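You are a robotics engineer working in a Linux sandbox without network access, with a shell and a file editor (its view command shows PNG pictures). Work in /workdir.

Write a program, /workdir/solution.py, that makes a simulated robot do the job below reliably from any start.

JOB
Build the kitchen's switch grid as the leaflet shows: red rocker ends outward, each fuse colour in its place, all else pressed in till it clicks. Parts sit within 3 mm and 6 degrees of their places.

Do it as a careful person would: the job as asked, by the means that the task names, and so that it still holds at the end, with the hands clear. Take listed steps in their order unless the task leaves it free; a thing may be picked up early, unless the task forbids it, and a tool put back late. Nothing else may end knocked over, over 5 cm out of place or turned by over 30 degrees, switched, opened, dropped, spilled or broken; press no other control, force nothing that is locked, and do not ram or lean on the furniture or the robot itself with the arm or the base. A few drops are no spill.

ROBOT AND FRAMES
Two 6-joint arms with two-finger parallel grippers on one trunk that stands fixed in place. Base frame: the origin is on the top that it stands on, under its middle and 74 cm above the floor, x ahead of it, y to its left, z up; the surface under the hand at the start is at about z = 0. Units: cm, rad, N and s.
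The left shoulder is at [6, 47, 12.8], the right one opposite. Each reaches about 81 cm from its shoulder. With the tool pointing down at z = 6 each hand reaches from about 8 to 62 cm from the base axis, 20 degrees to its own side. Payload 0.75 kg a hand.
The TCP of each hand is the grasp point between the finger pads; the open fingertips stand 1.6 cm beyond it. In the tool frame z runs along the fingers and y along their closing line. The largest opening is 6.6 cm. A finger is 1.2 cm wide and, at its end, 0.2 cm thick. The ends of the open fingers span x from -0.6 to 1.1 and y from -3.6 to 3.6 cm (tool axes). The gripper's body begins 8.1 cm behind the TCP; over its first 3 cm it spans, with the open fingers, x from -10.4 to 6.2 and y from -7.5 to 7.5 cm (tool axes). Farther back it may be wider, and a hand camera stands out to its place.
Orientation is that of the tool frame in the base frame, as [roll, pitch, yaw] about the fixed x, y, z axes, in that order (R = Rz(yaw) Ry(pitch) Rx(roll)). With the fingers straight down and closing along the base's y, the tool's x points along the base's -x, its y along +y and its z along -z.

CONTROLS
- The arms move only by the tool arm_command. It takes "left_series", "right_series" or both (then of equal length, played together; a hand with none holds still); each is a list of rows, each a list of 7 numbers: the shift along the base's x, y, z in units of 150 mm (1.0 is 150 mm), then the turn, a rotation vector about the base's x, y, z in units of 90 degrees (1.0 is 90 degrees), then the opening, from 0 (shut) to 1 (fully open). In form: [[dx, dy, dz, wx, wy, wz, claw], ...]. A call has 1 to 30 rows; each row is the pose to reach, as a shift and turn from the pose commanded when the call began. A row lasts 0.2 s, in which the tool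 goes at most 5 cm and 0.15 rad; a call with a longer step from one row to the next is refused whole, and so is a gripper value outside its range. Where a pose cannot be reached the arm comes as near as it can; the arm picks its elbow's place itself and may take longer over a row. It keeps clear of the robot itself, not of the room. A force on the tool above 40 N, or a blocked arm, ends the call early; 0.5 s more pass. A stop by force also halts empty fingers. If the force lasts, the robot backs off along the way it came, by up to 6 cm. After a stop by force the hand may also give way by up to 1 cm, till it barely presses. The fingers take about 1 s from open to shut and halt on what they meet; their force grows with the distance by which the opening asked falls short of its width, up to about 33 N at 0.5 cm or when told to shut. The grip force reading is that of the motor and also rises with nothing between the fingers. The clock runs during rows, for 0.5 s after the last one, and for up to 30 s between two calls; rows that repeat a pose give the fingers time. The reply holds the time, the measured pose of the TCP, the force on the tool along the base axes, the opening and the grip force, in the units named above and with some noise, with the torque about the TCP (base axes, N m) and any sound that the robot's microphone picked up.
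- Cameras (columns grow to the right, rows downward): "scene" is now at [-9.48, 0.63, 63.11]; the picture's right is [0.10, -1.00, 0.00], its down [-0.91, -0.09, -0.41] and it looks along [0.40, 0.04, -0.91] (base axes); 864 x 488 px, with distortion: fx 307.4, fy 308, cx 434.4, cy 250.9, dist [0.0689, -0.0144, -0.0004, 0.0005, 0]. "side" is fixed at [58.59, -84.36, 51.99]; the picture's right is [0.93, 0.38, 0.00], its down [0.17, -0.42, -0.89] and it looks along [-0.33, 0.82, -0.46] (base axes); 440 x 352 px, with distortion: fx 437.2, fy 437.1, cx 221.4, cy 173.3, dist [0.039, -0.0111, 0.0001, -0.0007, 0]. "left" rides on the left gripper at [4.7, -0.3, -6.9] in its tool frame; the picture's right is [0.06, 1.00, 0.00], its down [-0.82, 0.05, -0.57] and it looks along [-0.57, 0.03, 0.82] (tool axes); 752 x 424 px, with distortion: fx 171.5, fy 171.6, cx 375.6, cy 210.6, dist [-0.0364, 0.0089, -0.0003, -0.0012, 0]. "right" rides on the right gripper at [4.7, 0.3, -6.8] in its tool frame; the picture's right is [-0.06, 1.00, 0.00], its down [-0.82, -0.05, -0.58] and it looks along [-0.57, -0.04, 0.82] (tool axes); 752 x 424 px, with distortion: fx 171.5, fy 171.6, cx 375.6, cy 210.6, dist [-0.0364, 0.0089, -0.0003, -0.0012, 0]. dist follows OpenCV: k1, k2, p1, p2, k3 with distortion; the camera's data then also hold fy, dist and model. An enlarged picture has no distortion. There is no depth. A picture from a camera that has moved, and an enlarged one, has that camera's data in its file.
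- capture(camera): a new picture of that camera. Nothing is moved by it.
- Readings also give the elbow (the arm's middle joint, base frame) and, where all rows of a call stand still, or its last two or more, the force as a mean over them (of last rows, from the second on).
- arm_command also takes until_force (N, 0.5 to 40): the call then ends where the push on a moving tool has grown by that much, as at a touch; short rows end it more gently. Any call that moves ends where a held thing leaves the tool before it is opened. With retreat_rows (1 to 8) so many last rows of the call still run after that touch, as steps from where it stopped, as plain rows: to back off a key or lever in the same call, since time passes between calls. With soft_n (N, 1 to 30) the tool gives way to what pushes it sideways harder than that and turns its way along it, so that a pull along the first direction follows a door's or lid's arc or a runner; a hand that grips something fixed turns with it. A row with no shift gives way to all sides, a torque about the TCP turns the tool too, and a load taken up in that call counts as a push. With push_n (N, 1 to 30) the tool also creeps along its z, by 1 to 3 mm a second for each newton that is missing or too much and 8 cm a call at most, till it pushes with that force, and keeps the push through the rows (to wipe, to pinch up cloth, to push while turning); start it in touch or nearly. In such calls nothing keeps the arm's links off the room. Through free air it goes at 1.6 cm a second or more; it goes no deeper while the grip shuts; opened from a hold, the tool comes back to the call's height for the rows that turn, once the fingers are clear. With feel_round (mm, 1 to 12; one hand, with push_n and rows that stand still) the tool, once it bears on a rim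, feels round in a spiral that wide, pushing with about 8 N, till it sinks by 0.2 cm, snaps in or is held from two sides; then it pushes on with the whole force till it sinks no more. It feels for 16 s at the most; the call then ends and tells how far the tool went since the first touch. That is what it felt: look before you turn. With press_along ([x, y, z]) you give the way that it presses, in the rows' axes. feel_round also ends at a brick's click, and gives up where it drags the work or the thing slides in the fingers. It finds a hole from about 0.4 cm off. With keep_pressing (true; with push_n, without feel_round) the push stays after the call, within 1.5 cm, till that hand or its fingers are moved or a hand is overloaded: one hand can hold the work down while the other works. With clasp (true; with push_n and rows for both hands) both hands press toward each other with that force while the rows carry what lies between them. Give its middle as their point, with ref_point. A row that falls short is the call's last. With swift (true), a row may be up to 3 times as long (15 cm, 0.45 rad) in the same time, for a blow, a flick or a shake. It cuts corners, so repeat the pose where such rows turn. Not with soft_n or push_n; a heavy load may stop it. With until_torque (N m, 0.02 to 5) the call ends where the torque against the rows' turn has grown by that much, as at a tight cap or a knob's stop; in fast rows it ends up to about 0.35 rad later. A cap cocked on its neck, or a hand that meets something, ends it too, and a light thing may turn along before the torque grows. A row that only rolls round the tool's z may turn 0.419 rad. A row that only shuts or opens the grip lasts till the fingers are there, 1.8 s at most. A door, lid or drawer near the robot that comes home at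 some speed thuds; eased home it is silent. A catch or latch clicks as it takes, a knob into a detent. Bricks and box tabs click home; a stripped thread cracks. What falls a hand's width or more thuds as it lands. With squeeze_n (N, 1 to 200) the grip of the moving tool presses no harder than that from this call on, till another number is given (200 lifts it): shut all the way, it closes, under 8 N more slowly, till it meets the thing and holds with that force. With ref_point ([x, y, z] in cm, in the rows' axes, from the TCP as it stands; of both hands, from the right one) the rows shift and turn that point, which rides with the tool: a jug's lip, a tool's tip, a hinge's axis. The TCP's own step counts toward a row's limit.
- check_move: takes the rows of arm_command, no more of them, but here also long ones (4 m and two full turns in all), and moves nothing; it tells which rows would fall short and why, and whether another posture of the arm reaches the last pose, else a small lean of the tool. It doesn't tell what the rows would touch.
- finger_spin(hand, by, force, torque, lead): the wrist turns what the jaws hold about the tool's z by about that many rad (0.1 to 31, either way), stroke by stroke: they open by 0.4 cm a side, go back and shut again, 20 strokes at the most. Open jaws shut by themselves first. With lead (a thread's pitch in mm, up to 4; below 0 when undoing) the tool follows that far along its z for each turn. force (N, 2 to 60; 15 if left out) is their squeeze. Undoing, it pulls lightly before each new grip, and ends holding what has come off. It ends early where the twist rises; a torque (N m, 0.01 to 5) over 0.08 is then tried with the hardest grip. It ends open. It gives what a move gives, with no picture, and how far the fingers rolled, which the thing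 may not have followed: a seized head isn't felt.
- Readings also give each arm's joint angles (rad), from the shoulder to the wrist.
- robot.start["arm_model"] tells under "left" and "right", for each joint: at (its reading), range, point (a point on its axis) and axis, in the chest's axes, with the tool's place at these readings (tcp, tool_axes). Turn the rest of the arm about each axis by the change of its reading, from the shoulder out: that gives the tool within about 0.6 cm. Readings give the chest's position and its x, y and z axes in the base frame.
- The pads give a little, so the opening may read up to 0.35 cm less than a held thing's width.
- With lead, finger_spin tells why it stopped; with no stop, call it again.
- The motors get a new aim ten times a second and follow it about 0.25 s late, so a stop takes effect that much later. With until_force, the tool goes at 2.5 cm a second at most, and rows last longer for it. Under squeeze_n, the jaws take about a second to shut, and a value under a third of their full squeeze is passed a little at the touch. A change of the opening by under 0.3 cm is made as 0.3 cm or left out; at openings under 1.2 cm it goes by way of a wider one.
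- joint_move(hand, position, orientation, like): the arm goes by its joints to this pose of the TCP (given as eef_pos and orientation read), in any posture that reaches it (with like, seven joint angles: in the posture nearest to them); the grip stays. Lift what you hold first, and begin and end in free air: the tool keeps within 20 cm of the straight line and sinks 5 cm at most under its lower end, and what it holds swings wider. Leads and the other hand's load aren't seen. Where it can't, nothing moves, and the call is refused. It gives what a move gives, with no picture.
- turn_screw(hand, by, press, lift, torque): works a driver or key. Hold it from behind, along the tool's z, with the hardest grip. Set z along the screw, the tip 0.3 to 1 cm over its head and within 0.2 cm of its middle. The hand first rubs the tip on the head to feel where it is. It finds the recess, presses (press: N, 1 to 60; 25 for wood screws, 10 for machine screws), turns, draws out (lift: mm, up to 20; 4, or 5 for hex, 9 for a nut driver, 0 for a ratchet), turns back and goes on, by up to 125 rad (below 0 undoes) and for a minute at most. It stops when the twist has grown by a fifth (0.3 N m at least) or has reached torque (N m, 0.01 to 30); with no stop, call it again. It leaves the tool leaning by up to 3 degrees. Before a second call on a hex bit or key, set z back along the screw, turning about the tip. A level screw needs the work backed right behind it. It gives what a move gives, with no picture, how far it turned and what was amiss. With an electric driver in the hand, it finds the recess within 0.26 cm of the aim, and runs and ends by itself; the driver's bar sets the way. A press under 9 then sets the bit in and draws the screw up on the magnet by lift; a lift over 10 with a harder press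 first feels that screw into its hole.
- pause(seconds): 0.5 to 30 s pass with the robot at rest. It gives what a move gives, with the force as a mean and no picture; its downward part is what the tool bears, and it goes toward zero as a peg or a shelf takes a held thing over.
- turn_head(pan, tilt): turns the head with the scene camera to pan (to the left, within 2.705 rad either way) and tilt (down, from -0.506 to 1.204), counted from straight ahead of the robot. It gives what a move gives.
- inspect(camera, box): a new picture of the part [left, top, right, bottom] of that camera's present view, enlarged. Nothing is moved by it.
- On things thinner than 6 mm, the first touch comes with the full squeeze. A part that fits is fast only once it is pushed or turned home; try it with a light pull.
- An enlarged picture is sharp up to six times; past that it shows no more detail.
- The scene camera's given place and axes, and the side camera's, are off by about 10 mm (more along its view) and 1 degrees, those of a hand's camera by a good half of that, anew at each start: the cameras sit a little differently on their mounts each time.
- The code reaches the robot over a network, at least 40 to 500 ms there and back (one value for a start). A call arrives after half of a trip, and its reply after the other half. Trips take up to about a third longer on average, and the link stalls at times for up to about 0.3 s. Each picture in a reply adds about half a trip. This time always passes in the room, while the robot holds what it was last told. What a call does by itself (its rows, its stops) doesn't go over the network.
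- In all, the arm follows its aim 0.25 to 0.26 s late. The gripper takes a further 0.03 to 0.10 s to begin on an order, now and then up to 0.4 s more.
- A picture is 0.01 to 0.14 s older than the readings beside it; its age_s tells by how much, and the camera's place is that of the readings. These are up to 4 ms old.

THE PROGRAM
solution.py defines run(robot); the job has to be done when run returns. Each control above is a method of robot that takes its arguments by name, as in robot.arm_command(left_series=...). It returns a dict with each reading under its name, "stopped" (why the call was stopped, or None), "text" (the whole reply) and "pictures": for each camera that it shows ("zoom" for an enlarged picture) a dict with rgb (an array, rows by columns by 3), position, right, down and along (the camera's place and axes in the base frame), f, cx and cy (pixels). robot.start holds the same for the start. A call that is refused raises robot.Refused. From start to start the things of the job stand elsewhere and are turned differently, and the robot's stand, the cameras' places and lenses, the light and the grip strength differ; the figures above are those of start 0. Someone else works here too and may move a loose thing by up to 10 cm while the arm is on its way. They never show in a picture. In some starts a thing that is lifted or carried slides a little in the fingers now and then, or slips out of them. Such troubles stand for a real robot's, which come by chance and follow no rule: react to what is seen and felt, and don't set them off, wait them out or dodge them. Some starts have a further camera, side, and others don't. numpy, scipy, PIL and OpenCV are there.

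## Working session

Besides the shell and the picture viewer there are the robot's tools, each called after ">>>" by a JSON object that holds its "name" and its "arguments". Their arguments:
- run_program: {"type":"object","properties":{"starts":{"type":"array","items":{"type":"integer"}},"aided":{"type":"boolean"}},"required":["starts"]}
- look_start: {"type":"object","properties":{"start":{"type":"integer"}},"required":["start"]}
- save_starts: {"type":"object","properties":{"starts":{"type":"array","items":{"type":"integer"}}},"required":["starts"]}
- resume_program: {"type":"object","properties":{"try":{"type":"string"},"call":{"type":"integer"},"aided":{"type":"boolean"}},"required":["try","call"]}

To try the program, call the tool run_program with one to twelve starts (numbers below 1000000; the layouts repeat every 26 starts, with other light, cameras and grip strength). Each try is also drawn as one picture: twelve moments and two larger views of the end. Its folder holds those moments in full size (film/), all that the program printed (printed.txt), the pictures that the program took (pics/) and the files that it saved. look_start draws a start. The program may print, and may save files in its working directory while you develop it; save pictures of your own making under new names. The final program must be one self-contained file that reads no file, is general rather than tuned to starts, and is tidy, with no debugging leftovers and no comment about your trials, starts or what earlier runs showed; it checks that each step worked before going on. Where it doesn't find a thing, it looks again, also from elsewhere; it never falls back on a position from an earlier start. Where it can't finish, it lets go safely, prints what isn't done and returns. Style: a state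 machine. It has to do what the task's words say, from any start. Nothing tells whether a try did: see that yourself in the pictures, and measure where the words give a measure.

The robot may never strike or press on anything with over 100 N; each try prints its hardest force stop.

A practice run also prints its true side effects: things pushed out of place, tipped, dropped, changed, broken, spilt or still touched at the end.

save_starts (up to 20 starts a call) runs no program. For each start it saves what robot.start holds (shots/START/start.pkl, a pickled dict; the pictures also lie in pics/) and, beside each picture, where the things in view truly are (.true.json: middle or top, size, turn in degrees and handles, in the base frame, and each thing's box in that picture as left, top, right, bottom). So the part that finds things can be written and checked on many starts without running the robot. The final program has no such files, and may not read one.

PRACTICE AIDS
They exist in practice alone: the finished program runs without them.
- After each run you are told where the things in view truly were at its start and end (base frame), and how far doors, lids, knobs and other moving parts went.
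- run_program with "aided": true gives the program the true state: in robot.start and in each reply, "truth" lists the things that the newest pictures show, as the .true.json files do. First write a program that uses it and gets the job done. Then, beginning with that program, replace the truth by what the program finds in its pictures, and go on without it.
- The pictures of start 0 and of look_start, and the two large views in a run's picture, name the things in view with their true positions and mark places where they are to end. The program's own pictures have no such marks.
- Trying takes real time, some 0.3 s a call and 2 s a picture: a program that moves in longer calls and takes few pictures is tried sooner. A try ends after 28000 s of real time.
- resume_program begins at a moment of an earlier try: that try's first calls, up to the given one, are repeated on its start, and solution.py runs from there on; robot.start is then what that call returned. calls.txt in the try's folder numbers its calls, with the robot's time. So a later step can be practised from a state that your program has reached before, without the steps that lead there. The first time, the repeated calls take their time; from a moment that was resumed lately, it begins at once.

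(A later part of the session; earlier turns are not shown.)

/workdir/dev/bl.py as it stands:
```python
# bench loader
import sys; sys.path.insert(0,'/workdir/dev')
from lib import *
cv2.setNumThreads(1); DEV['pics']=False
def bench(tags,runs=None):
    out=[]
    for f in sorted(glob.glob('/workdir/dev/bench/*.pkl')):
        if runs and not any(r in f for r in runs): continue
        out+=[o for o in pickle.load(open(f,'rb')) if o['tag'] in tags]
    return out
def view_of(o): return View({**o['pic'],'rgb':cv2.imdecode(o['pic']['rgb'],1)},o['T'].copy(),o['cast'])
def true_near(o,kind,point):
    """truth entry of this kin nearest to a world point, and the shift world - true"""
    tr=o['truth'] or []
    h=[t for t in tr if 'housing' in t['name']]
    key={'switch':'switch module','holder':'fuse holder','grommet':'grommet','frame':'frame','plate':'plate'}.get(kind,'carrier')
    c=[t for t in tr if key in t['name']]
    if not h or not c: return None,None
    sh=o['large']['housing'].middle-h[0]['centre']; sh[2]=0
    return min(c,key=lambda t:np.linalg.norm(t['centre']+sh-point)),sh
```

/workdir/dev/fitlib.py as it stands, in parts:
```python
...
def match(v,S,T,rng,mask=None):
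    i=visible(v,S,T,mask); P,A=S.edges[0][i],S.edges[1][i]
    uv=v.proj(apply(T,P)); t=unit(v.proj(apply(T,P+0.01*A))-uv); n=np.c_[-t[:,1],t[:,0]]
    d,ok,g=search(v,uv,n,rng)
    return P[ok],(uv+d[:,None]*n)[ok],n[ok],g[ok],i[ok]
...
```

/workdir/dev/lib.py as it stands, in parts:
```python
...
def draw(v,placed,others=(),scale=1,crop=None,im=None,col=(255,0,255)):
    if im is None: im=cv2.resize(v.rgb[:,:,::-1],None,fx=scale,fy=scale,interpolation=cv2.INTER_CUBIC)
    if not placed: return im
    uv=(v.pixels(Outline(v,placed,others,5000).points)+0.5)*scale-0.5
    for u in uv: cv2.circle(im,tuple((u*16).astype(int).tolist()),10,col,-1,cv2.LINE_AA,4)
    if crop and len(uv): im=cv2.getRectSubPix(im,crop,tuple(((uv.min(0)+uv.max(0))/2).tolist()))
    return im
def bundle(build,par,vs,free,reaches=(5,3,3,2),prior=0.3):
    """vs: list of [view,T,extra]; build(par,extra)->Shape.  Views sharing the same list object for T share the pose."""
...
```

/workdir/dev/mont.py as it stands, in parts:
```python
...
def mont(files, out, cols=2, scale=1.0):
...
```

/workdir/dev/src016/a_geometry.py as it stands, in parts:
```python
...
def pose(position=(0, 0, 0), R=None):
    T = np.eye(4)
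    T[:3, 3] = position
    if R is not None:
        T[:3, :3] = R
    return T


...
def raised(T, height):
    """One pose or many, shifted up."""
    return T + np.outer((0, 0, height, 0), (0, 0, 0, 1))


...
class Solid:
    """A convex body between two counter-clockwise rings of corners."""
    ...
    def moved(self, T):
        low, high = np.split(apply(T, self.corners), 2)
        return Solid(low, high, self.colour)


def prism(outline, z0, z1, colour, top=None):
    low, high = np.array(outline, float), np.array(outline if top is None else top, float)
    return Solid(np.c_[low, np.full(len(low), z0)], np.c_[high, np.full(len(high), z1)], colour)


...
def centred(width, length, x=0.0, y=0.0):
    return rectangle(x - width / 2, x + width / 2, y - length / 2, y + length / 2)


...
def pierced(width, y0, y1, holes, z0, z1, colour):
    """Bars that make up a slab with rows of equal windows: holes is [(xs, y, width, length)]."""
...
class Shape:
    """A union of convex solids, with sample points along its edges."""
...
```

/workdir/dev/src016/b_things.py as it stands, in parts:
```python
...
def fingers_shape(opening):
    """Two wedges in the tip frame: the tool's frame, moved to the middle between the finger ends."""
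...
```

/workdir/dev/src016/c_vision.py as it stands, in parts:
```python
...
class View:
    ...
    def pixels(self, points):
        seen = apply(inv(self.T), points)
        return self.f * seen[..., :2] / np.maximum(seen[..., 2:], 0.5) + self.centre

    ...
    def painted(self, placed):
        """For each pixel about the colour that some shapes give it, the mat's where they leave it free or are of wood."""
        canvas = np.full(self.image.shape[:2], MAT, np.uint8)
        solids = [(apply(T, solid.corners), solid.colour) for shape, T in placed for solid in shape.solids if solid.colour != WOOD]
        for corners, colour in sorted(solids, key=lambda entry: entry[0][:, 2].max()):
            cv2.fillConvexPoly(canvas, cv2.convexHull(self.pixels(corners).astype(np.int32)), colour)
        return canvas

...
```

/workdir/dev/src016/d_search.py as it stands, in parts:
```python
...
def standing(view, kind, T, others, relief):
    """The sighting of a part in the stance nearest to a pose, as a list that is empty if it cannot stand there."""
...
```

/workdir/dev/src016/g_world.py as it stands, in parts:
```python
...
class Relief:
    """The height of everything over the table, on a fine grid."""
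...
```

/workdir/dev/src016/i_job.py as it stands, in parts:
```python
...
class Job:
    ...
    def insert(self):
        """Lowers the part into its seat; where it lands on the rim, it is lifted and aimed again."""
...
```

View /workdir/v/a.png

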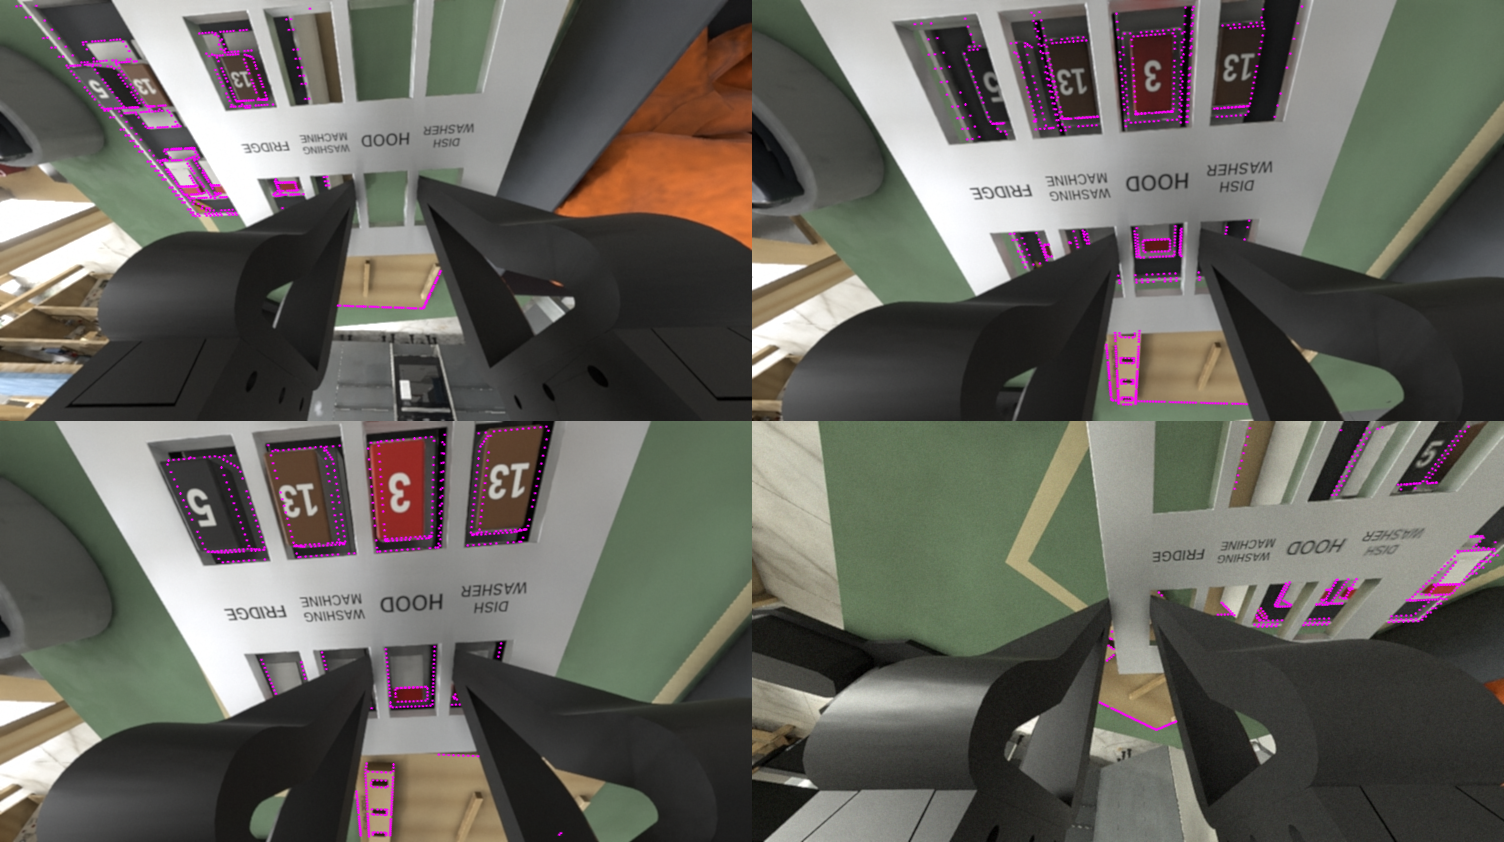

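```bash
cd /workdir && cat src/c_vision.py; sed -n 1,60p src/d_search.py
```

```text
# ---------------------------------------------------------------- pictures

# For each colour, as logarithms: red and blue against green, their spreads, darkest, lightest and usual brightness
# against the mat.
PALETTE = np.array([
    (-0.16, -0.18, 0.045, 0.05, -1.2, 0.3, 0.0),    # MAT
    (0.13, -0.25, 0.055, 0.075, -1.0, 0.45, 0.0),   # WOOD
    (0.0, -0.01, 0.035, 0.05, -0.15, 1.0, 0.45),    # WHITE
    (-0.02, 0.04, 0.045, 0.06, -0.85, 0.2, -0.1),   # GREY
    (0.0, 0.0, 0.035, 0.05, -0.5, 0.6, 0.25),       # SILVER
    (-0.01, 0.03, 0.05, 0.08, -2.0, -0.45, -0.7),   # SLATE
    (0.02, -0.03, 0.06, 0.085, -3.0, -0.65, -1.0),  # BLACK
    (1.15, -0.1, 0.3, 0.15, -2.0, -0.3, -0.8),      # RED
    (0.305, -0.31, 0.055, 0.115, -1.5, -0.2, -0.5), # BROWN
    (0.25, -0.85, 0.13, 0.3, -0.9, 0.4, 0.0),       # GOLD
    (0.05, -0.08, 0.15, 0.2, -3.0, -0.2, -1.0),     # HOLE
    (0.03, -0.03, 0.12, 0.12, -1.0, 0.7, 0.0),      # METAL
    (0.0, -0.02, 0.07, 0.1, -3.0, -0.3, -0.9),      # FINGER
    (0.0, 0.0, 9.0, 9.0, -9.0, 9.0, 0.0),           # UNKNOWN
], np.float32)
NEUTRAL_OVER_MAT = np.array([0.165, 0.0, 0.19])


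def colour_cast(rgb):
    """The factors that make white neutral, found from the green mat; None where too little of it shows."""
    logs = np.log(cv2.GaussianBlur(rgb, (0, 0), 1.5)[::2, ::2].reshape(-1, 3) + 4.0)
    tones = logs - logs[:, 1:2]
    mat = (tones[:, 0] + tones[:, 2] < -0.25) & (tones[:, 0] < 0.04) & (logs[:, 1] > 3.9) & (logs[:, 1] < 5.2)
    return np.exp(-np.median(tones[mat], 0) - NEUTRAL_OVER_MAT) if mat.mean() > 0.02 else None


def likeness(tones, colour):
    """How well tones (brightness, red, blue in the last axis) go with a colour or an array of colours: 0 to 1."""
    red, blue, red_spread, blue_spread, darkest, lightest, _ = np.moveaxis(PALETTE[colour], -1, 0)
    light = tones[..., 0]
    outside = np.maximum(np.maximum(darkest - light, light - lightest), 0) / np.float32(0.15)
    miss = ((tones[..., 1] - red) / red_spread) ** 2 + ((tones[..., 2] - blue) / blue_spread) ** 2 + outside ** 2
    return 1 / (1 + (miss / 4) ** 2)


class View:
    """An undistorted picture, its colours set against the mat's, and the pose of its camera."""

    def __init__(self, picture, T, cast):
        self.T, self.f, self.centre = T, picture['f'], np.array([picture['cx'], picture['cy']])
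        self.rgb = picture['rgb']
        self.size = np.array(self.rgb.shape[1::-1])
        smooth = cv2.GaussianBlur(self.rgb.astype(np.float32), (0, 0), 0.8)
        balanced = smooth * cast.astype(np.float32)
        burnt = np.clip((smooth.max(2, keepdims=True) - 235) / 15, 0, 1) * (smooth.min(2, keepdims=True) > 205)
        balanced += burnt * (balanced[..., 1:2] - balanced)
        sample = self.tones(balanced[::6, ::6] / 130).reshape(-1, 3) * (0, 1, 1)
        ground = np.maximum(likeness(sample, MAT), likeness(sample, WOOD)) > 0.7
        green = balanced[::6, ::6, 1].ravel()
        brightness = np.percentile(green[ground], 65) if ground.mean() > 0.05 else 130.0
        self.image = balanced / np.float32(np.clip(brightness, 70, 200))

    @staticmethod
    def tones(colours):
        logs = np.log(colours + np.float32(0.05))
        green = logs[..., 1]
        return np.stack([green - np.float32(0.05), logs[..., 0] - green, logs[..., 2] - green], -1)

    def pixels(self, points):
        seen = apply(inv(self.T), points)
        return self.f * seen[..., :2] / np.maximum(seen[..., 2:], 0.5) + self.centre

    def rays(self, pixels):
        flat = (np.asarray(pixels) - self.centre) / self.f
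        return unit(np.concatenate([flat, np.ones_like(flat[..., :1])], -1) @ self.T[:3, :3].T)

    def shows(self, pixels, margin=3):
        return ((pixels > margin) & (pixels < self.size - 1 - margin)).all(-1)

    def painted(self, placed):
        """For each pixel about the colour that some shapes give it, the mat's where they leave it free or are of wood."""
        canvas = np.full(self.image.shape[:2], MAT, np.uint8)
        solids = [(apply(T, solid.corners), solid.colour) for shape, T in placed for solid in shape.solids if solid.colour != WOOD]
        for corners, colour in sorted(solids, key=lambda entry: entry[0][:, 2].max()):
            cv2.fillConvexPoly(canvas, cv2.convexHull(self.pixels(corners).astype(np.int32)), colour)
        return canvas

    def colours(self, pixels):
        """The colours at a two-dimensional array of pixels."""
        return cv2.remap(self.image, pixels.astype(np.float32), None, cv2.INTER_LINEAR, borderMode=cv2.BORDER_REPLICATE)


def trace(placed, eye, rays):
    """What rays meet among (shape, pose) pairs: length, colour, face normal and the pair's index (-1 for none)."""
    length, colour = np.full(len(rays), np.inf), np.full(len(rays), UNKNOWN)
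    normal, index = np.tile(EZ, (len(rays), 1)), np.full(len(rays), -1)
    for k, (shape, T) in enumerate(placed):
        towards = apply(T, shape.middle) - eye
        near = np.flatnonzero(towards @ towards - np.maximum(rays @ towards, 0) ** 2 < shape.radius ** 2)
        if len(near):
            reach, face = shape.cast(apply(inv(T), eye), rays[near] @ T[:3, :3])
            first = reach < length[near]
            near, face = near[first], face[first]
            length[near], colour[near] = reach[first], shape.colours[shape.solid_of[face]]
            normal[near], index[near] = shape.normals[face] @ T[:3, :3].T, k
    return length, colour, normal, index


class Outline:
    """The edges of some shapes that a view should show, with the colours to be expected on both sides."""

    def __init__(self, view, placed, others=(), most=900):
        eye = view.T[:3, 3]
        rows = []
        for shape, T in placed:
            points, along, n1, n2 = shape.edges
            sight = apply(inv(T), eye) - points
            front1, front2 = (sight * n1).sum(1) > 0, (sight * n2).sum(1) > 0
            keep = (front1 != front2) | (front1 & ((n1 * n2).sum(1) < 0.85))
            rows.append(np.c_[apply(T, points[keep]), along[keep] @ T[:3, :3].T])
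        rows = np.vstack(rows)
        rows = rows[view.shows(view.pixels(rows[:, :3]), 5) & ((rows[:, :3] - eye) @ view.T[:3, 2] > 1)]
        if len(rows) > most:
            rows = rows[np.linspace(0, len(rows) - 1, most).astype(int)]
        points, along = rows[:, :3], rows[:, 3:]
        pixels, across = self.project(view, points, along)
        rays = view.rays(np.vstack([pixels - 1.8 * across, pixels, pixels + 1.8 * across]))
        length, colour, normal, _ = (np.array(np.split(a, 3)) for a in trace([*placed, *others], eye, rays))
        distance = np.linalg.norm(points - eye, axis=1)
        light = PALETTE[colour, 6] + 0.35 * (normal[..., 2] - 1)
        light += np.where((colour == UNKNOWN) & np.isin(colour[::-1], (GREY, BROWN, RED)), np.nan, 0)
        bent = (normal[0] * normal[2]).sum(1) < 0.85
        distinct = (colour[0] != colour[2]) | bent | (np.abs(np.minimum(length[0], 1e4) - np.minimum(length[2], 1e4)) > 0.5)
        keep = (length[1] > distance - 0.12) & (length.min(0) > distance - 1.0) & distinct & (colour[::2] != FINGER).any(0)
        self.points, self.along, self.sides = points[keep], along[keep], colour[::2, keep]
        self.step = np.nan_to_num(light[2] - light[0])[keep]

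    @staticmethod
    def project(view, points, along):
        pixels = view.pixels(points)
        tangent = unit(view.pixels(points + 0.01 * along) - pixels)
        return pixels, tangent[:, ::-1] * (-1, 1)

    def search(self, view, motion, reach):
        """For each edge point after the motion: the best pixel within reach across the edge, and its worth."""
        pixels, across = self.project(view, apply(motion, self.points), self.along @ motion[:3, :3].T)
        steps = np.arange(-reach - 2, reach + 3)
        line = pixels[:, None] + steps[:, None] * across[:, None]
        aside = across[:, None, ::-1] * (-1.2, 1.2)
        colours = (view.colours(line) + view.colours(line + aside) + view.colours(line - aside)) / 3
        tones = view.tones(colours)
        before, after = tones[:, :-4], tones[:, 4:]
        left, right = self.sides[0][:, None], self.sides[1][:, None]
        fitting = (0.12 + 0.88 * likeness(before, left)) * (0.12 + 0.88 * likeness(after, right))
        fitting *= 1 - 0.6 * np.where(left == UNKNOWN, likeness(before, right), (right == UNKNOWN) * likeness(after, left))
        fitting *= np.where((after[..., 0] - before[..., 0]) * self.step[:, None] * (np.abs(self.step[:, None]) > 0.2) < 0, 0.25, 1)
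        slope = np.linalg.norm(colours[:, 2:] - colours[:, :-2], axis=2)
        peak = (slope[:, 1:-1] >= slope[:, :-2]) & (slope[:, 1:-1] > slope[:, 2:])
        contrast = slope[:, 1:-1] / (colours[:, 2:-2, 1] + 0.3)
        worth = peak * fitting * contrast ** 2 / (contrast ** 2 + 0.06 ** 2)
        best = (worth * np.exp(-(steps[2:-2] / (1.3 * reach)) ** 2)).argmax(1)
        rows = np.arange(len(best))
        a, b, c = (slope[rows, best + k] for k in range(3))
        shift = steps[2:-2][best] + np.clip(0.5 * (a - c) / np.minimum(a - 2 * b + c, -1e-6), -1, 1)
        return pixels + shift[:, None] * across, across, worth[rows, best]


class Fit:
    """Shapes moved as one body till their edges lie on those of a view.

    T is the body's pose, information its weight as a nudge, and support the share of edges that were found.
    spread is what is known beforehand: six standard deviations or a 6 x 6 information matrix."""

    def __init__(self, view, placed, T, others=(), reaches=(10, 6, 3, 2), spread=(2, 2, 2, 0.3, 0.3, 0.3), most=900):
        prior = np.diag(1 / np.square(spread)) if np.ndim(spread) == 1 else spread
        self.T, self.information, self.support, self.count = T, np.zeros((6, 6)), 0.0, 0
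        eye, (right, down, ahead) = view.T[:3, 3], view.T[:3, :3].T
        for stage, reach in enumerate(reaches):
            if stage % 2 == 0:
                drawn = self.T
                outline = Outline(view, [(shape, drawn @ inv(T) @ own) for shape, own in placed], others, most)
                if len(outline.points) < 8:
                    self.support = 0.0
                    return
            found, across, worth = outline.search(view, self.T @ inv(drawn), reach)
            sideways = across @ np.array([right, down])
            planes = sideways - ((found - view.centre) / view.f * across).sum(1)[:, None] * ahead
            for tolerance in np.maximum(reach / np.array([1.2, 2.0, 3.0]), 0.7):
                points = apply(self.T @ inv(drawn), outline.points)
                gradient = planes * (view.f / np.maximum((points - eye) @ ahead, 0.5))[:, None]
                miss = -(gradient * (points - eye)).sum(1)
                J = np.c_[gradient, np.cross(points - self.T[:3, 3], gradient)]
                weight = worth / (1 + (miss / tolerance) ** 2) ** 2 / max(1.0, tolerance) ** 2 / 4
                self.information = J.T @ (J * weight[:, None])
                pull = J.T @ (weight * miss) + prior @ offset(T, self.T)
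                self.T = nudged(self.T, np.linalg.solve(self.information + prior, pull))
        self.count = len(worth)
        self.support = float((worth * np.exp(-0.5 * miss ** 2)).mean())


# ---------------------------------------------------------------- finding things in pictures

def square_grid(count, step):
    """Points (x, y) of a grid about the origin, as an array of rows and columns."""
    line = (np.arange(count) - (count - 1) / 2) * step
    return np.stack(np.meshgrid(line, line), -1)


def sight_axes(rays):
    """For each ray a rotation whose z runs along it."""
    side = unit(np.cross(rays, np.where(np.abs(rays[..., :1]) < 0.9, EX, EY)))
    return np.stack([side, np.cross(rays, side), rays], -1)


class Cover:
    """How a thing's colours agree with the pixels that it would cover, apart from what the others hide."""

    def __init__(self, view, thing, others=(), count=40):
        eye = view.T[:3, 3]
        step = 2 * thing.shape.radius / count
        points = thing.middle + square_grid(count, step).reshape(-1, 2) @ sight_axes(unit(thing.middle - eye))[:, :2].T
        pixels = view.pixels(points)
        (length, colour), (beyond, behind) = (trace(placed, eye, unit(points - eye))[:2] for placed in ([thing], others))
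        own = (length < beyond) & view.shows(pixels)
        self.colour, self.area = colour[own], own.sum() * step ** 2
        tones = view.tones(view.colours(pixels[None])[0, own])
        self.match = likeness(tones, self.colour)
        ground = np.maximum(likeness(tones, MAT), likeness(tones, WOOD))
        ground = np.maximum(ground, 0.7 * likeness(tones, behind[own]) * (behind[own] != UNKNOWN))
        self.gain = float((1.4 * self.match - 0.4 - 0.8 * ground).sum() * step ** 2)
        around = ~own & np.isin(behind, (WOOD, UNKNOWN)) & view.shows(pixels)
        tones = view.tones(view.colours(pixels[None])[0, around])
        self.spill = float(likeness(tones, thing.shape.colours[0]).sum() / (around.sum() + 50))

    def share(self, colour):
        return float(self.match[self.colour == colour].sum() / ((self.colour == colour).sum() + 1))


def find_level_thing(view, placed, height, yaws, middle, span):
    """Level poses within span of the middle where some shapes go best with the view's colours, the best first."""
    eye, step = view.T[:3, 3], 0.5
    top = height + placed[0][0].high[2]
    count = int(2 * placed[0][0].radius / step) + 12
    around = square_grid(count + int(2 * span / step), step)
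    pixels = view.pixels(np.dstack([around + middle, np.full(around.shape[:2], top)]))
    tones, shown = view.tones(view.colours(pixels)), view.shows(pixels)
    evidence = {colour: 2 * likeness(tones, colour) - 1 for colour in (SLATE, SILVER)}
    evidence[WOOD] = likeness(tones, WOOD) - likeness(tones, MAT)
    evidence[WHITE] = 2 * np.maximum(likeness(tones, WHITE), likeness(tones, GREY)) - 1
    rays = unit(np.c_[square_grid(count, step).reshape(-1, 2) + middle, np.full(count ** 2, top)] - eye)
    found = []
    for yaw in yaws:
        colours = trace([(shape, level(*middle, height, yaw) @ T) for shape, T in placed], eye, rays)[1].reshape(count, count)
        scores, area = 0, 0
        for colour in evidence.keys() & set(colours.ravel()):
            inside = (colours == colour).astype(np.float32)
            near = cv2.dilate(inside, np.ones((7, 7)))
            scores = scores + cv2.matchTemplate((evidence[colour] * shown).astype(np.float32), 2 * inside - near, cv2.TM_CCORR)
```

```bash
cd /workdir && cat > /tmp/c1.py <<'EOF'
import sys; sys.path.insert(0,'/workdir/dev')
from bl import *
B=[o for o in bench(['examine']) if o['part'].kind in FUSES]
def build(p,colour):
    sideways = pose(R=np.array([EY, EZ, EX]).T)
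    stem = [bar.moved(sideways) for bar in pierced(p['sl'], -2.45, 0, [([0], -1.2, 0.8, 2.15)], -p['sw']/2, p['sw']/2, colour)]
    return Shape(stem + [prism(centred(0.65, 1.2), -2.7, -2.45, colour, centred(p['sw'], p['sl'])),
                         prism(centred(p['w'], p['l']), p['z0'], p['z1'], colour)], 0.15)
vs=[];ims=[]
for o in B:
    v=view_of(o); part=o['part']; relief=Relief([*o['large'].values()]); others=[*o['large'].values()]
    t,sh=true_near(o,part.kind,part.middle)
    s=standing(v,part.kind,part.T,others,relief)
    if not s or s[0].quality<0.8: continue
    s=s[0]; vs.append([v,[s.T,s.T,np.array([.5,.5,.02,.005,.005,.1])],FUSES[part.kind]]); vs[-1].append(o['run'])
    if len(ims)<12 and len(vs)%2: 
        c=v.pixels(s.middle); im=draw(v,[s],others,4); ims.append(cv2.getRectSubPix(im,(480,400),tuple((c*4).tolist())))
mont(ims,'/workdir/v/a.png',4,0.8)
par=dict(w=1.4,l=2.0,z0=0,z1=0.9,sw=1.05,sl=1.6)
for run in ('57','63','67','68'):
    bundle(build,par,[x[:3] for x in vs if x[3].endswith(run)],list(par))
for col in (RED,BROWN,BLACK): bundle(build,par,[x[:3] for x in vs if x[2]==col],list(par))
EOF
OMP_NUM_THREADS=1 python /tmp/c1.py
```

```text
w=1.407(0.011) l=1.954(0.010) z0=-0.000(0.036) z1=0.826(0.025) sw=1.026(0.035) sl=1.631(0.009) | sup [0.67 0.56 0.57 0.48 0.48]
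w=1.322(0.011) l=1.934(0.006) z0=-0.103(0.013) z1=0.870(0.011) sw=1.009(0.020) sl=1.625(0.007) | sup [0.41 0.39 0.63 0.76 0.53 0.6  0.6  0.46 0.46 0.47]
w=1.372(0.014) l=1.910(0.010) z0=-0.097(0.016) z1=0.831(0.019) sw=1.017(0.018) sl=1.618(0.010) | sup [0.59 0.57 0.45 0.66 0.52]
w=1.336(0.011) l=1.950(0.008) z0=-0.085(0.011) z1=0.845(0.010) sw=1.027(0.011) sl=1.639(0.008) | sup [0.5  0.51 0.53 0.56 0.29 0.54 0.47 0.53 0.53 0.55]
w=1.321(0.011) l=1.950(0.007) z0=-0.102(0.012) z1=0.862(0.010) sw=1.004(0.013) sl=1.630(0.007) | sup [0.61 0.63 0.76 0.53 0.6  0.59 0.66 0.54 0.53 0.55]
w=1.368(0.010) l=1.931(0.007) z0=-0.086(0.012) z1=0.834(0.014) sw=1.035(0.022) sl=1.626(0.007) | sup [0.53 0.52 0.43 0.39 0.58 0.56 0.45 0.5  0.52 0.5  0.52 0.54]
w=1.338(0.012) l=1.941(0.008) z0=-0.084(0.014) z1=0.844(0.013) sw=1.035(0.011) sl=1.625(0.008) | sup [0.48 0.5  0.46 0.46 0.46 0.29 0.54 0.47]
```

View /workdir/v/a.png

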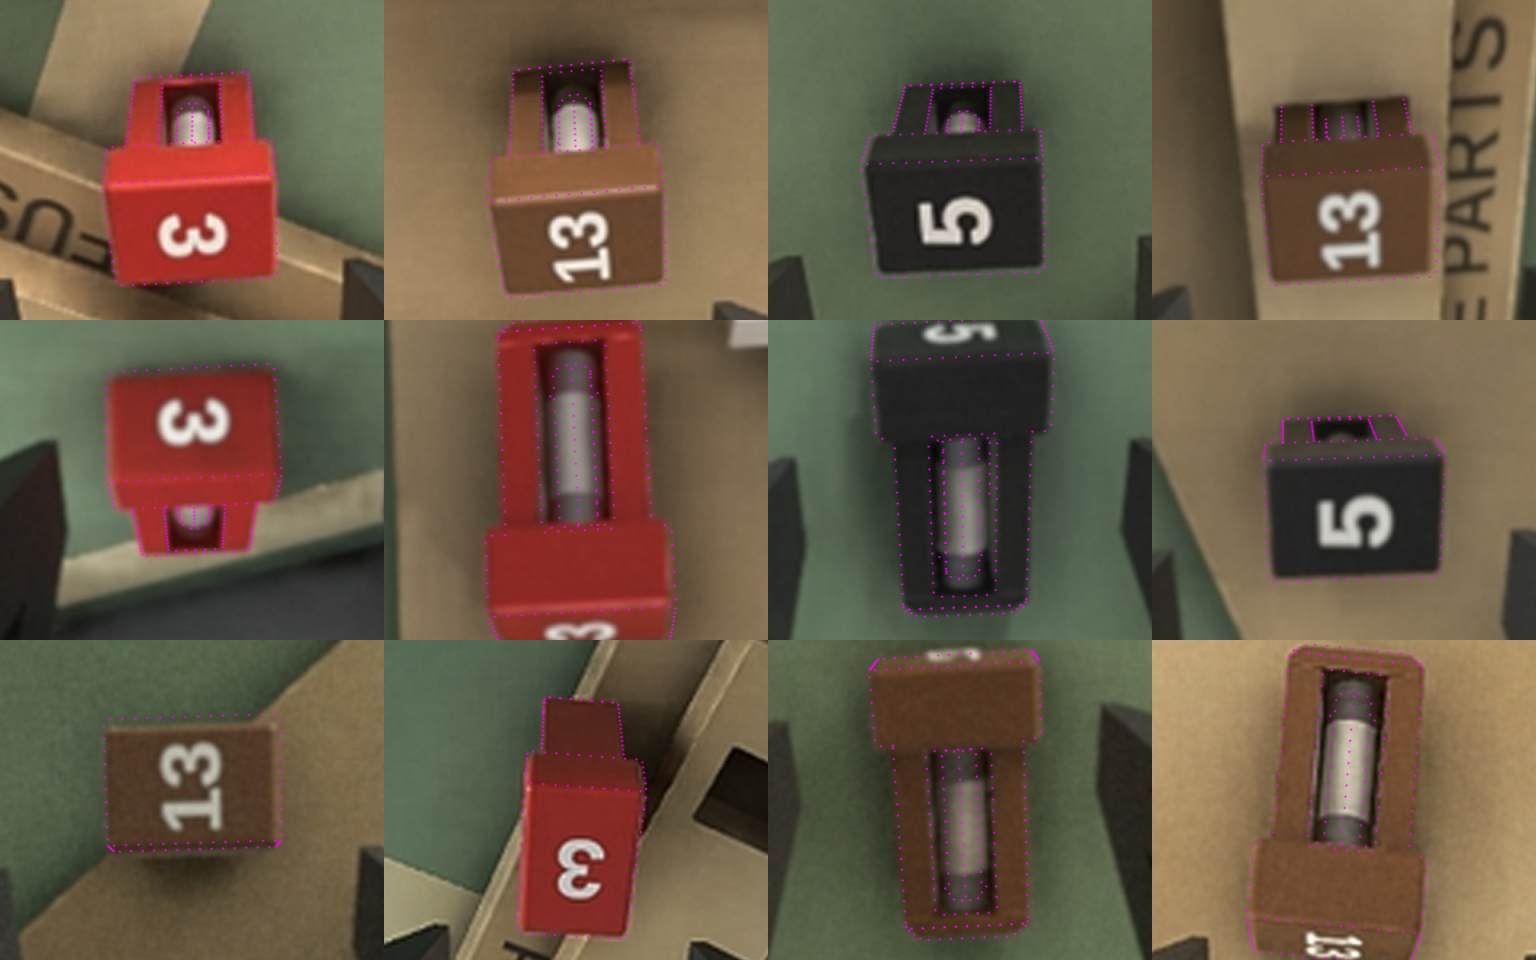

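```bash
cd /workdir && cat > /tmp/c2.py <<'EOF'
import sys; sys.path.insert(0,'/workdir/dev')
from bl import *
B=bench(['sight','seat'])
o=[o for o in B if o['seat'].kind=='plate'][0]
for t in o['truth']: print({k:v for k,v in t.items() if k!='box'})
B=[o for o in B if o['seat'].kind in FUSES]
def build(p,ex):
    seated,=ex
    S=list(SHAPES['housing'].solids)
    S=[s if not (abs(s.corners[:,2].max()-RIM)<1e-6) else Solid(s.corners[:4],s.corners[4:]+(0,0,p['rim']),s.colour) for s in S]
    for kind,T in seated:
        if kind=='grommet': continue
        dz=p['frame'] if kind=='frame' else p['fuse'] if kind in FUSES else p[kind]
        S+=[s.moved(raised(T,dz)) for s in SHAPES[kind].solids if s.corners[:,2].max()>-0.01 or kind=='frame']
    return Shape(S,0.3)
par=dict(rim=0,frame=0,switch=0,holder=0,fuse=0)
for run in ('57','63','67','68'):
    vs=[]
    for o in [o for o in B if o['run'].endswith(run)][-8::2]:
        v=view_of(o); H=o['large']['housing'].T
        # blank out the hand and what it holds
        hand=[(fingers_shape(round(o['width'],2)),o['tip'])]+([(o['held'].shape,o['tip']@o['held'].T)] if o['held'] else [])
        m=cv2.dilate((v.painted(hand)!=MAT).astype(np.uint8),np.ones((15,15))); v.image[m>0]=0.3
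        vs.append([v,[H,H,np.array([.3,.3,.3,.02,.02,.02])],([(s.kind,inv(H)@s.T) for s in o['seated']],)])
    bundle(build,par,vs,list(par))
EOF
OMP_NUM_THREADS=1 python /tmp/c2.py
```

```text
{'name': 'switch housing', 'centre': [28.6, 3.9, 3.4], 'size': [18.0, 18.0, 6.7], 'yaw': -91.0, 'tilt': 0, 'foot_top_z': [0.0, 6.7]}
{'name': 'fuse carrier', 'centre': [25.7, 8.2, 6.8], 'size': [1.4, 2.0, 3.6], 'yaw': -91.0, 'tilt': 0, 'foot_top_z': [5.0, 8.6]}
{'name': 'fuse carrier', 'centre': [25.6, 5.3, 6.8], 'size': [1.4, 2.0, 3.6], 'yaw': 89.0, 'tilt': 1, 'foot_top_z': [5.0, 8.6]}
{'name': 'fuse carrier', 'centre': [25.5, 2.6, 6.8], 'size': [1.4, 2.0, 3.6], 'yaw': 89.0, 'tilt': 0, 'foot_top_z': [5.0, 8.6]}
{'name': 'fuse carrier', 'centre': [25.4, -0.2, 6.8], 'size': [1.4, 2.0, 3.6], 'yaw': -91.0, 'tilt': 0, 'foot_top_z': [5.0, 8.6]}
{'name': 'cable grommet', 'centre': [28.6, 0.5, 2.2], 'size': [2.6, 2.6, 1.5], 'yaw': 27.0, 'tilt': 0, 'foot_top_z': [1.4, 2.9]}
{'name': 'cable grommet', 'centre': [28.7, 7.3, 2.2], 'size': [2.6, 2.6, 1.5], 'yaw': 49.0, 'tilt': 0, 'foot_top_z': [1.4, 2.9]}
{'name': 'grid frame', 'centre': [28.6, 3.9, 6.0], 'size': [13.9, 13.9, 0.8], 'yaw': -91.0, 'tilt': 0, 'foot_top_z': [5.6, 6.4]}
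{'name': 'switch module', 'centre': [31.8, 5.2, 6.0], 'size': [2.5, 4.6, 3.9], 'yaw': -91.0, 'tilt': 0, 'foot_top_z': [4.0, 8.0]}
{'name': 'fuse holder', 'centre': [25.5, 2.6, 5.8], 'size': [2.5, 4.6, 3.6], 'yaw': -91.0, 'tilt': 0, 'foot_top_z': [4.0, 7.6]}
{'name': 'switch module', 'centre': [31.9, 8.1, 6.0], 'size': [2.5, 4.6, 3.9], 'yaw': -91.0, 'tilt': 0, 'foot_top_z': [4.0, 8.0]}
{'name': 'fuse holder', 'centre': [25.6, 5.4, 5.8], 'size': [2.5, 4.6, 3.6], 'yaw': -91.0, 'tilt': 1, 'foot_top_z': [4.0, 7.6]}
{'name': 'switch module', 'centre': [31.7, -0.3, 6.0], 'size': [2.5, 4.6, 3.9], 'yaw': -91.0, 'tilt': 0, 'foot_top_z': [4.0, 7.9]}
{'name': 'fuse holder', 'centre': [25.6, 8.2, 5.8], 'size': [2.5, 4.6, 3.6], 'yaw': -91.0, 'tilt': 0, 'foot_top_z': [4.0, 7.6]}
{'name': 'switch module', 'centre': [31.7, 2.5, 6.0], 'size': [2.5, 4.6, 3.9], 'yaw': -91.0, 'tilt': 0, 'foot_top_z': [4.0, 8.0]}
{'name': 'fuse holder', 'centre': [25.4, -0.2, 5.8], 'size': [2.5, 4.6, 3.6], 'yaw': -91.0, 'tilt': 0, 'foot_top_z': [4.0, 7.6]}
rim=-0.034(0.019) frame=0.137(0.020) switch=0.005(0.020) holder=0.042(0.020) fuse=0.045(0.023) | sup [0.6  0.51 0.32 0.39]
rim=-0.031(0.025) frame=0.170(0.025) switch=0.051(0.026) holder=0.076(0.027) fuse=0.101(0.030) | sup [0.42 0.46 0.34 0.42]
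rim=-0.021(0.014) frame=0.030(0.016) switch=-0.052(0.016) holder=0.068(0.016) fuse=0.076(0.019) | sup [0.36 0.43 0.33 0.42]
rim=-0.094(0.026) frame=0.145(0.026) switch=-0.104(0.025) holder=-0.001(0.024) fuse=-0.061(0.035) | sup [0.64 0.59 0.43 0.5 ]
```

```bash
cd /workdir && cat > dev/st2.py <<'EOF'
import sys,re,collections,numpy as np
D=collections.defaultdict(list)
def arr(l): return [np.array(x.split(),float) for x in re.findall(r'\[([^\]]*)\]',l)]
for run in sys.argv[1:]:
    k=None;snap=False;state=None
    for l in open(f'/workdir/runs/{run}/printed.txt'):
        m=re.match(r'\[\d+ \d+s cpu\d+\] (\w+)',l)
        if m: state=m[1]
        if l.startswith('  PLAN'): w=l.split(); k=w[2] if w[3]!='fuse' else 'fuse'
        if 'heard: snap' in l: snap=True
        if l.startswith('    push'):
            a=arr(l)
            D[k,state,'snap' if snap else 'push %s'%l.split()[1]].append((a[0][2],a[1][2])); snap=False
        if l.startswith('    peck') and state=='insert':
            a=arr(l); 
            if a[1][2]>7 and a[0][2]>-3.5: D[k,state,'rim'].append((a[0][2],a[1][2]))
        if l.startswith('    seat sup'): D[k,state,'seen'].append((arr(l)[0][2],0))
        if l.startswith('    down'): a=arr(l); D[k,state,'down'].append((a[0][2],a[1][2]))
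        if l.startswith('    landed'): a=arr(l); D[k,state,'deep'].append((a[0][2],a[1][2]))
for k in sorted(D): a=np.array(D[k]); print(k,len(a),'z',np.percentile(a[:,0],[0,25,50,75,100]).round(1),'F',np.percentile(a[:,1],[0,50,100]).round(0))
EOF
python dev/st2.py 016_start67 016_start68 016_start63 016_start57
```

```text
('frame', 'grasp', 'deep') 4 z [-0.1 -0.   0.4  1.1  1.8] F [2. 2. 2.]
('frame', 'insert', 'rim') 2 z [-1.5 -1.2 -0.9 -0.6 -0.3] F [ 9. 12. 14.]
('frame', 'push_home', 'push 14') 4 z [0.3 1.5 3.3 4.8 4.9] F [18. 23. 26.]
('frame', 'push_home', 'push 21') 2 z [4.5 4.6 4.7 4.8 4.9] F [33. 34. 35.]
('frame', 'push_home', 'push 23') 1 z [4.9 4.9 4.9 4.9 4.9] F [32. 32. 32.]
('frame', 'push_home', 'push 26') 1 z [4.9 4.9 4.9 4.9 4.9] F [37. 37. 37.]
('frame', 'push_home', 'push 7') 5 z [0.3 2.  2.5 4.7 4.9] F [14. 16. 20.]
('frame', 'push_home', 'snap') 4 z [-0.6  0.5  0.8  1.   1.6] F [16. 23. 29.]
('fuse', 'check_seat', 'seen') 16 z [-1.2 -0.9 -0.2  0.1  0.2] F [0. 0. 0.]
('fuse', 'grasp', 'deep') 34 z [-2.5 -1.6 -1.  -0.   2.3] F [-2.  2. 14.]
('fuse', 'insert', 'rim') 8 z [-1.5 -1.4 -1.2 -0.8 -0.1] F [ 7. 10. 16.]
('fuse', 'push_home', 'push 7') 20 z [-0.2  0.4  1.2  2.7 20. ] F [ 9. 16. 20.]
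('fuse', 'set_down', 'down') 18 z [-2.7 -1.  -0.4 -0.   4.2] F [ 2.  6. 19.]
('grommet', 'grasp', 'deep') 11 z [-2.6 -1.6 -0.8 -0.1  1.4] F [1. 2. 3.]
('grommet', 'insert', 'rim') 3 z [-3.2 -2.6 -2.  -0.8  0.4] F [ 8.  9. 17.]
('grommet', 'push_home', 'push 14') 2 z [2.  2.  2.1 2.2 2.2] F [22. 24. 26.]
('grommet', 'push_home', 'push 21') 1 z [0.1 0.1 0.1 0.1 0.1] F [28. 28. 28.]
('grommet', 'push_home', 'push 7') 7 z [1.5 1.8 2.3 2.3 2.5] F [12. 14. 18.]
('grommet', 'push_home', 'snap') 8 z [-1.2  0.7  1.   1.2  1.4] F [12. 22. 34.]
('grommet', 'set_down', 'down') 3 z [-1.  -0.9 -0.8 -0.4  0.1] F [ 3.  7. 12.]
('holder', 'grasp', 'deep') 32 z [-2.8 -1.5 -0.4  0.9  2.8] F [0. 2. 4.]
('holder', 'insert', 'rim') 8 z [-2.2 -1.5 -1.  -0.4 -0.1] F [10. 14. 16.]
('holder', 'push_home', 'push 14') 6 z [0.1 1.5 3.6 4.  4.1] F [18. 20. 23.]
('holder', 'push_home', 'push 7') 14 z [1.7 3.4 4.  4.4 5.3] F [15. 18. 21.]
('holder', 'push_home', 'snap') 16 z [-1.6 -0.7 -0.4  0.2  0.8] F [15. 22. 33.]
('holder', 'set_down', 'down') 16 z [-1.1 -0.5 -0.4 -0.1  0.4] F [ 4.  8. 15.]
('plate', 'check_seat', 'seen') 5 z [0.8 1.  1.6 2.1 8.4] F [0. 0. 0.]
('plate', 'grasp', 'deep') 5 z [-1.7 -1.  -0.5  0.   0.8] F [2. 2. 2.]
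('plate', 'press', 'push 14') 4 z [0.1 0.2 0.4 0.7 1.2] F [14. 17. 19.]
('plate', 'press', 'push 21') 1 z [0. 0. 0. 0. 0.] F [22. 22. 22.]
('plate', 'press', 'push 7') 4 z [0.5 0.5 0.6 0.8 1.4] F [ 9. 13. 17.]
('plate', 'press', 'snap') 4 z [-1.1 -1.  -0.7 -0.3  0.2] F [24. 28. 37.]
('switch', 'grasp', 'deep') 34 z [-3.5 -0.6  0.   0.8  2.8] F [-1.  2.  3.]
('switch', 'insert', 'rim') 20 z [-2.9 -2.4 -2.  -1.  -0.1] F [ 8. 12. 16.]
('switch', 'push_home', 'push 14') 4 z [1.6 1.9 3.  4.5 5.9] F [17. 22. 23.]
('switch', 'push_home', 'push 7') 16 z [1.2 4.  5.2 5.6 9.2] F [14. 16. 20.]
('switch', 'push_home', 'snap') 16 z [-2.  -1.1 -0.8 -0.4  2.8] F [17. 20. 28.]
('switch', 'set_down', 'down') 18 z [-1.  -0.5  0.   0.5  2.1] F [ 3. 10. 14.]
```

```bash
cd /workdir && sed -n 60,150p src/d_search.py; cat dev/e1.py
```

```text
            scores = scores + cv2.matchTemplate((evidence[colour] * shown).astype(np.float32), 2 * inside - near, cv2.TM_CCORR)
            area += near.sum()
        _, score, _, corner = cv2.minMaxLoc(scores)
        found.append((score / area, level(*(middle + np.array(corner) * step - span), height, yaw)))
    return [T for _, T in sorted(found, key=lambda entry: -entry[0])]


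class Templates:
    """Small pictures of a part from all sides, for a first guess at its pose."""

    SIDE = 22

    def __init__(self, shape, colours):
        self.shape, self.step = shape, (2 * shape.radius + 0.3) / self.SIDE
        count = 3 * self.SIDE
        grid = square_grid(count, self.step / 3).reshape(-1, 2)
        heights = 1 - (np.arange(180) + 0.5) / 90
        angles = np.arange(180) * np.pi * (3 - 5 ** 0.5)
        sights = np.c_[np.sqrt(1 - heights ** 2)[:, None] * np.c_[np.cos(angles), np.sin(angles)], heights]
        pictures, turns = [], []
        for axes in sight_axes(sights[sights[:, 0] > 0]):
            eye = shape.middle - 35 * axes[:, 2]
            colour = trace([(shape, np.eye(4))], eye, unit(35 * axes[:, 2] + grid @ axes[:, :2].T))[1].reshape(count, count)
            layers = np.dstack([colour == c for c in colours] + [colour != UNKNOWN]).astype(np.float32)
            for angle in np.arange(0, 360, 15):
                spin = cv2.getRotationMatrix2D(((count - 1) / 2, (count - 1) / 2), float(-angle), 1)
                pictures.append(cv2.resize(cv2.warpAffine(layers, spin, (count, count)), (self.SIDE, self.SIDE),
                                           interpolation=cv2.INTER_AREA).ravel())
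                turns.append(rot(EZ * np.radians(angle)) @ axes.T)
        self.pictures, self.turns = np.array(pictures), np.array(turns)

    def guesses(self, view, layers, points, ups, most, each):
        """For the best few of the points: the likeliest poses of a part whose middle lies there, first
        in any turn and then in the stances that have one of the ups upward."""
        axes = sight_axes(unit(points - view.T[:3, 3]))
        grid = square_grid(self.SIDE, self.step).reshape(-1, 2)
        pixels = view.pixels(points[:, None] + grid @ axes[:, :, :2].transpose(0, 2, 1)).astype(np.float32)
        patches = cv2.remap(layers, pixels, None, cv2.INTER_LINEAR).reshape(len(points), -1)
        scores = patches @ self.pictures.T * self.step ** 2
        groups = []
        while len(groups) < most and scores.max() > 0.05 * self.shape.radius ** 2:
            apart = np.linalg.norm(points - points[scores.max(1).argmax()], axis=1)
            near = np.flatnonzero(apart < 0.3 * self.shape.radius)
            best, where = scores[near].max(0), near[scores[near].argmax(0)]
            turns = axes[where] @ self.turns
            found = poses(points[where] - turns @ self.shape.middle, turns)
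            standing = [k for up in ups for k in self.unlike(np.where(turns[:, 2] @ up > 0.96, best, -np.inf), 2)
                        if best[k] > best.max() - 0.25 * self.shape.radius ** 2]
            groups.append((found[self.unlike(best, each)], found[standing]))
            scores[apart < 0.8 * self.shape.radius] = -np.inf
        return groups

    def unlike(self, scores, count):
        """The numbers of the best pictures that differ clearly in their turn."""
        scores, numbers = scores.copy(), []
        while len(numbers) < count and scores.max() > -np.inf:
            numbers.append(scores.argmax())
            for alike in (self.turns[numbers[-1]], self.turns[numbers[-1]] * (-1, -1, 1)):
                scores[(self.turns * alike).sum((1, 2)) > 1 + 2 * np.cos(0.5)] = -np.inf
        return numbers


FAMILIES = {'module': ('holder', (WHITE, GREY)), 'grommet': ('grommet', (BLACK,)),
            **{kind: (kind, (colour, METAL)) for kind, colour in FUSES.items()}}


def stances(x_lean, y_lean):
    """What is upward in a part's frame as it stands on its foot, its head or one of its sides."""
    sides = [rot(axis * way * np.radians(angle)) @ EZ for axis, angle in ((EY, x_lean), (EX, y_lean)) for way in (-1, 1)]
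    return np.array([EZ, -EZ, *sides])


UPS = {'module': stances(86, 88), 'grommet': stances(90, 62), **dict.fromkeys(FUSES, stances(86, 86))}
FREE, ON_TABLE = (1, 1, 1, 0.3, 0.3, 0.3), (0.8, 0.8, 0.02, 0.006, 0.006, 0.3)
KINS = (('grommet',), ('frame',), ('switch', 'holder'), tuple(FUSES), ('plate',))


def kin_of(kind):
    """The kinds that can be taken for this one."""
    return next(kinds for kinds in KINS if kind in kinds)


def family_of(kind):
    return 'module' if kind in ('switch', 'holder') else kind


@functools.lru_cache(maxsize=None)
def templates(family):
    kind, colours = FAMILIES['red fuse' if family in FUSES else family]
    return templates('red fuse') if family in FUSES and family != 'red fuse' else Templates(SHAPES[kind], colours)

# examine results against truth
from bl import *
import io,contextlib
B=[o for o in bench(['examine'],sys.argv[1:])]
class W(World):
    def __init__(s,o): s.large=o['large']; s._s=o['seated']; s.loose=[t for t in o['loose'] if np.linalg.norm(t.middle-o['part'].middle)>0.01]
    def seated(s): return s._s
for o in B:
    if o['part'].kind in World.LARGE: continue
    v=view_of(o); w=W(o); part=Thing(o['part'].kind,o['part'].T.copy(),o['part'].sure); tip=o['tip']
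    t,sh=true_near(o,part.kind,part.middle)
    with contextlib.redirect_stdout(io.StringIO()) as f: ok=w.examine(v,part,[(fingers_shape(round(o['width'],2)),tip)])
    line=[l for l in f.getvalue().split('\n') if 'examine' in l][0]
    e=lambda p:'%5.1f%5.1f%5.1f'%tuple(10*(p.middle-t['centre']-sh)) if t else 'none'
    cam=v.T[:3,3]-part.middle
    print(o['run'][-2:],'%4d'%o['call'],'OK ' if ok else 'BAD','slant %3d'%(np.degrees(np.arccos(-tip[2,2]))*np.sign(-tip[2,0])),'cam el %2d'%np.degrees(np.arcsin(cam[2]/np.linalg.norm(cam))),'tilt',t and t['tilt'],'was',e(o['part']),'now',e(part),line[11:line.index('[')])
```

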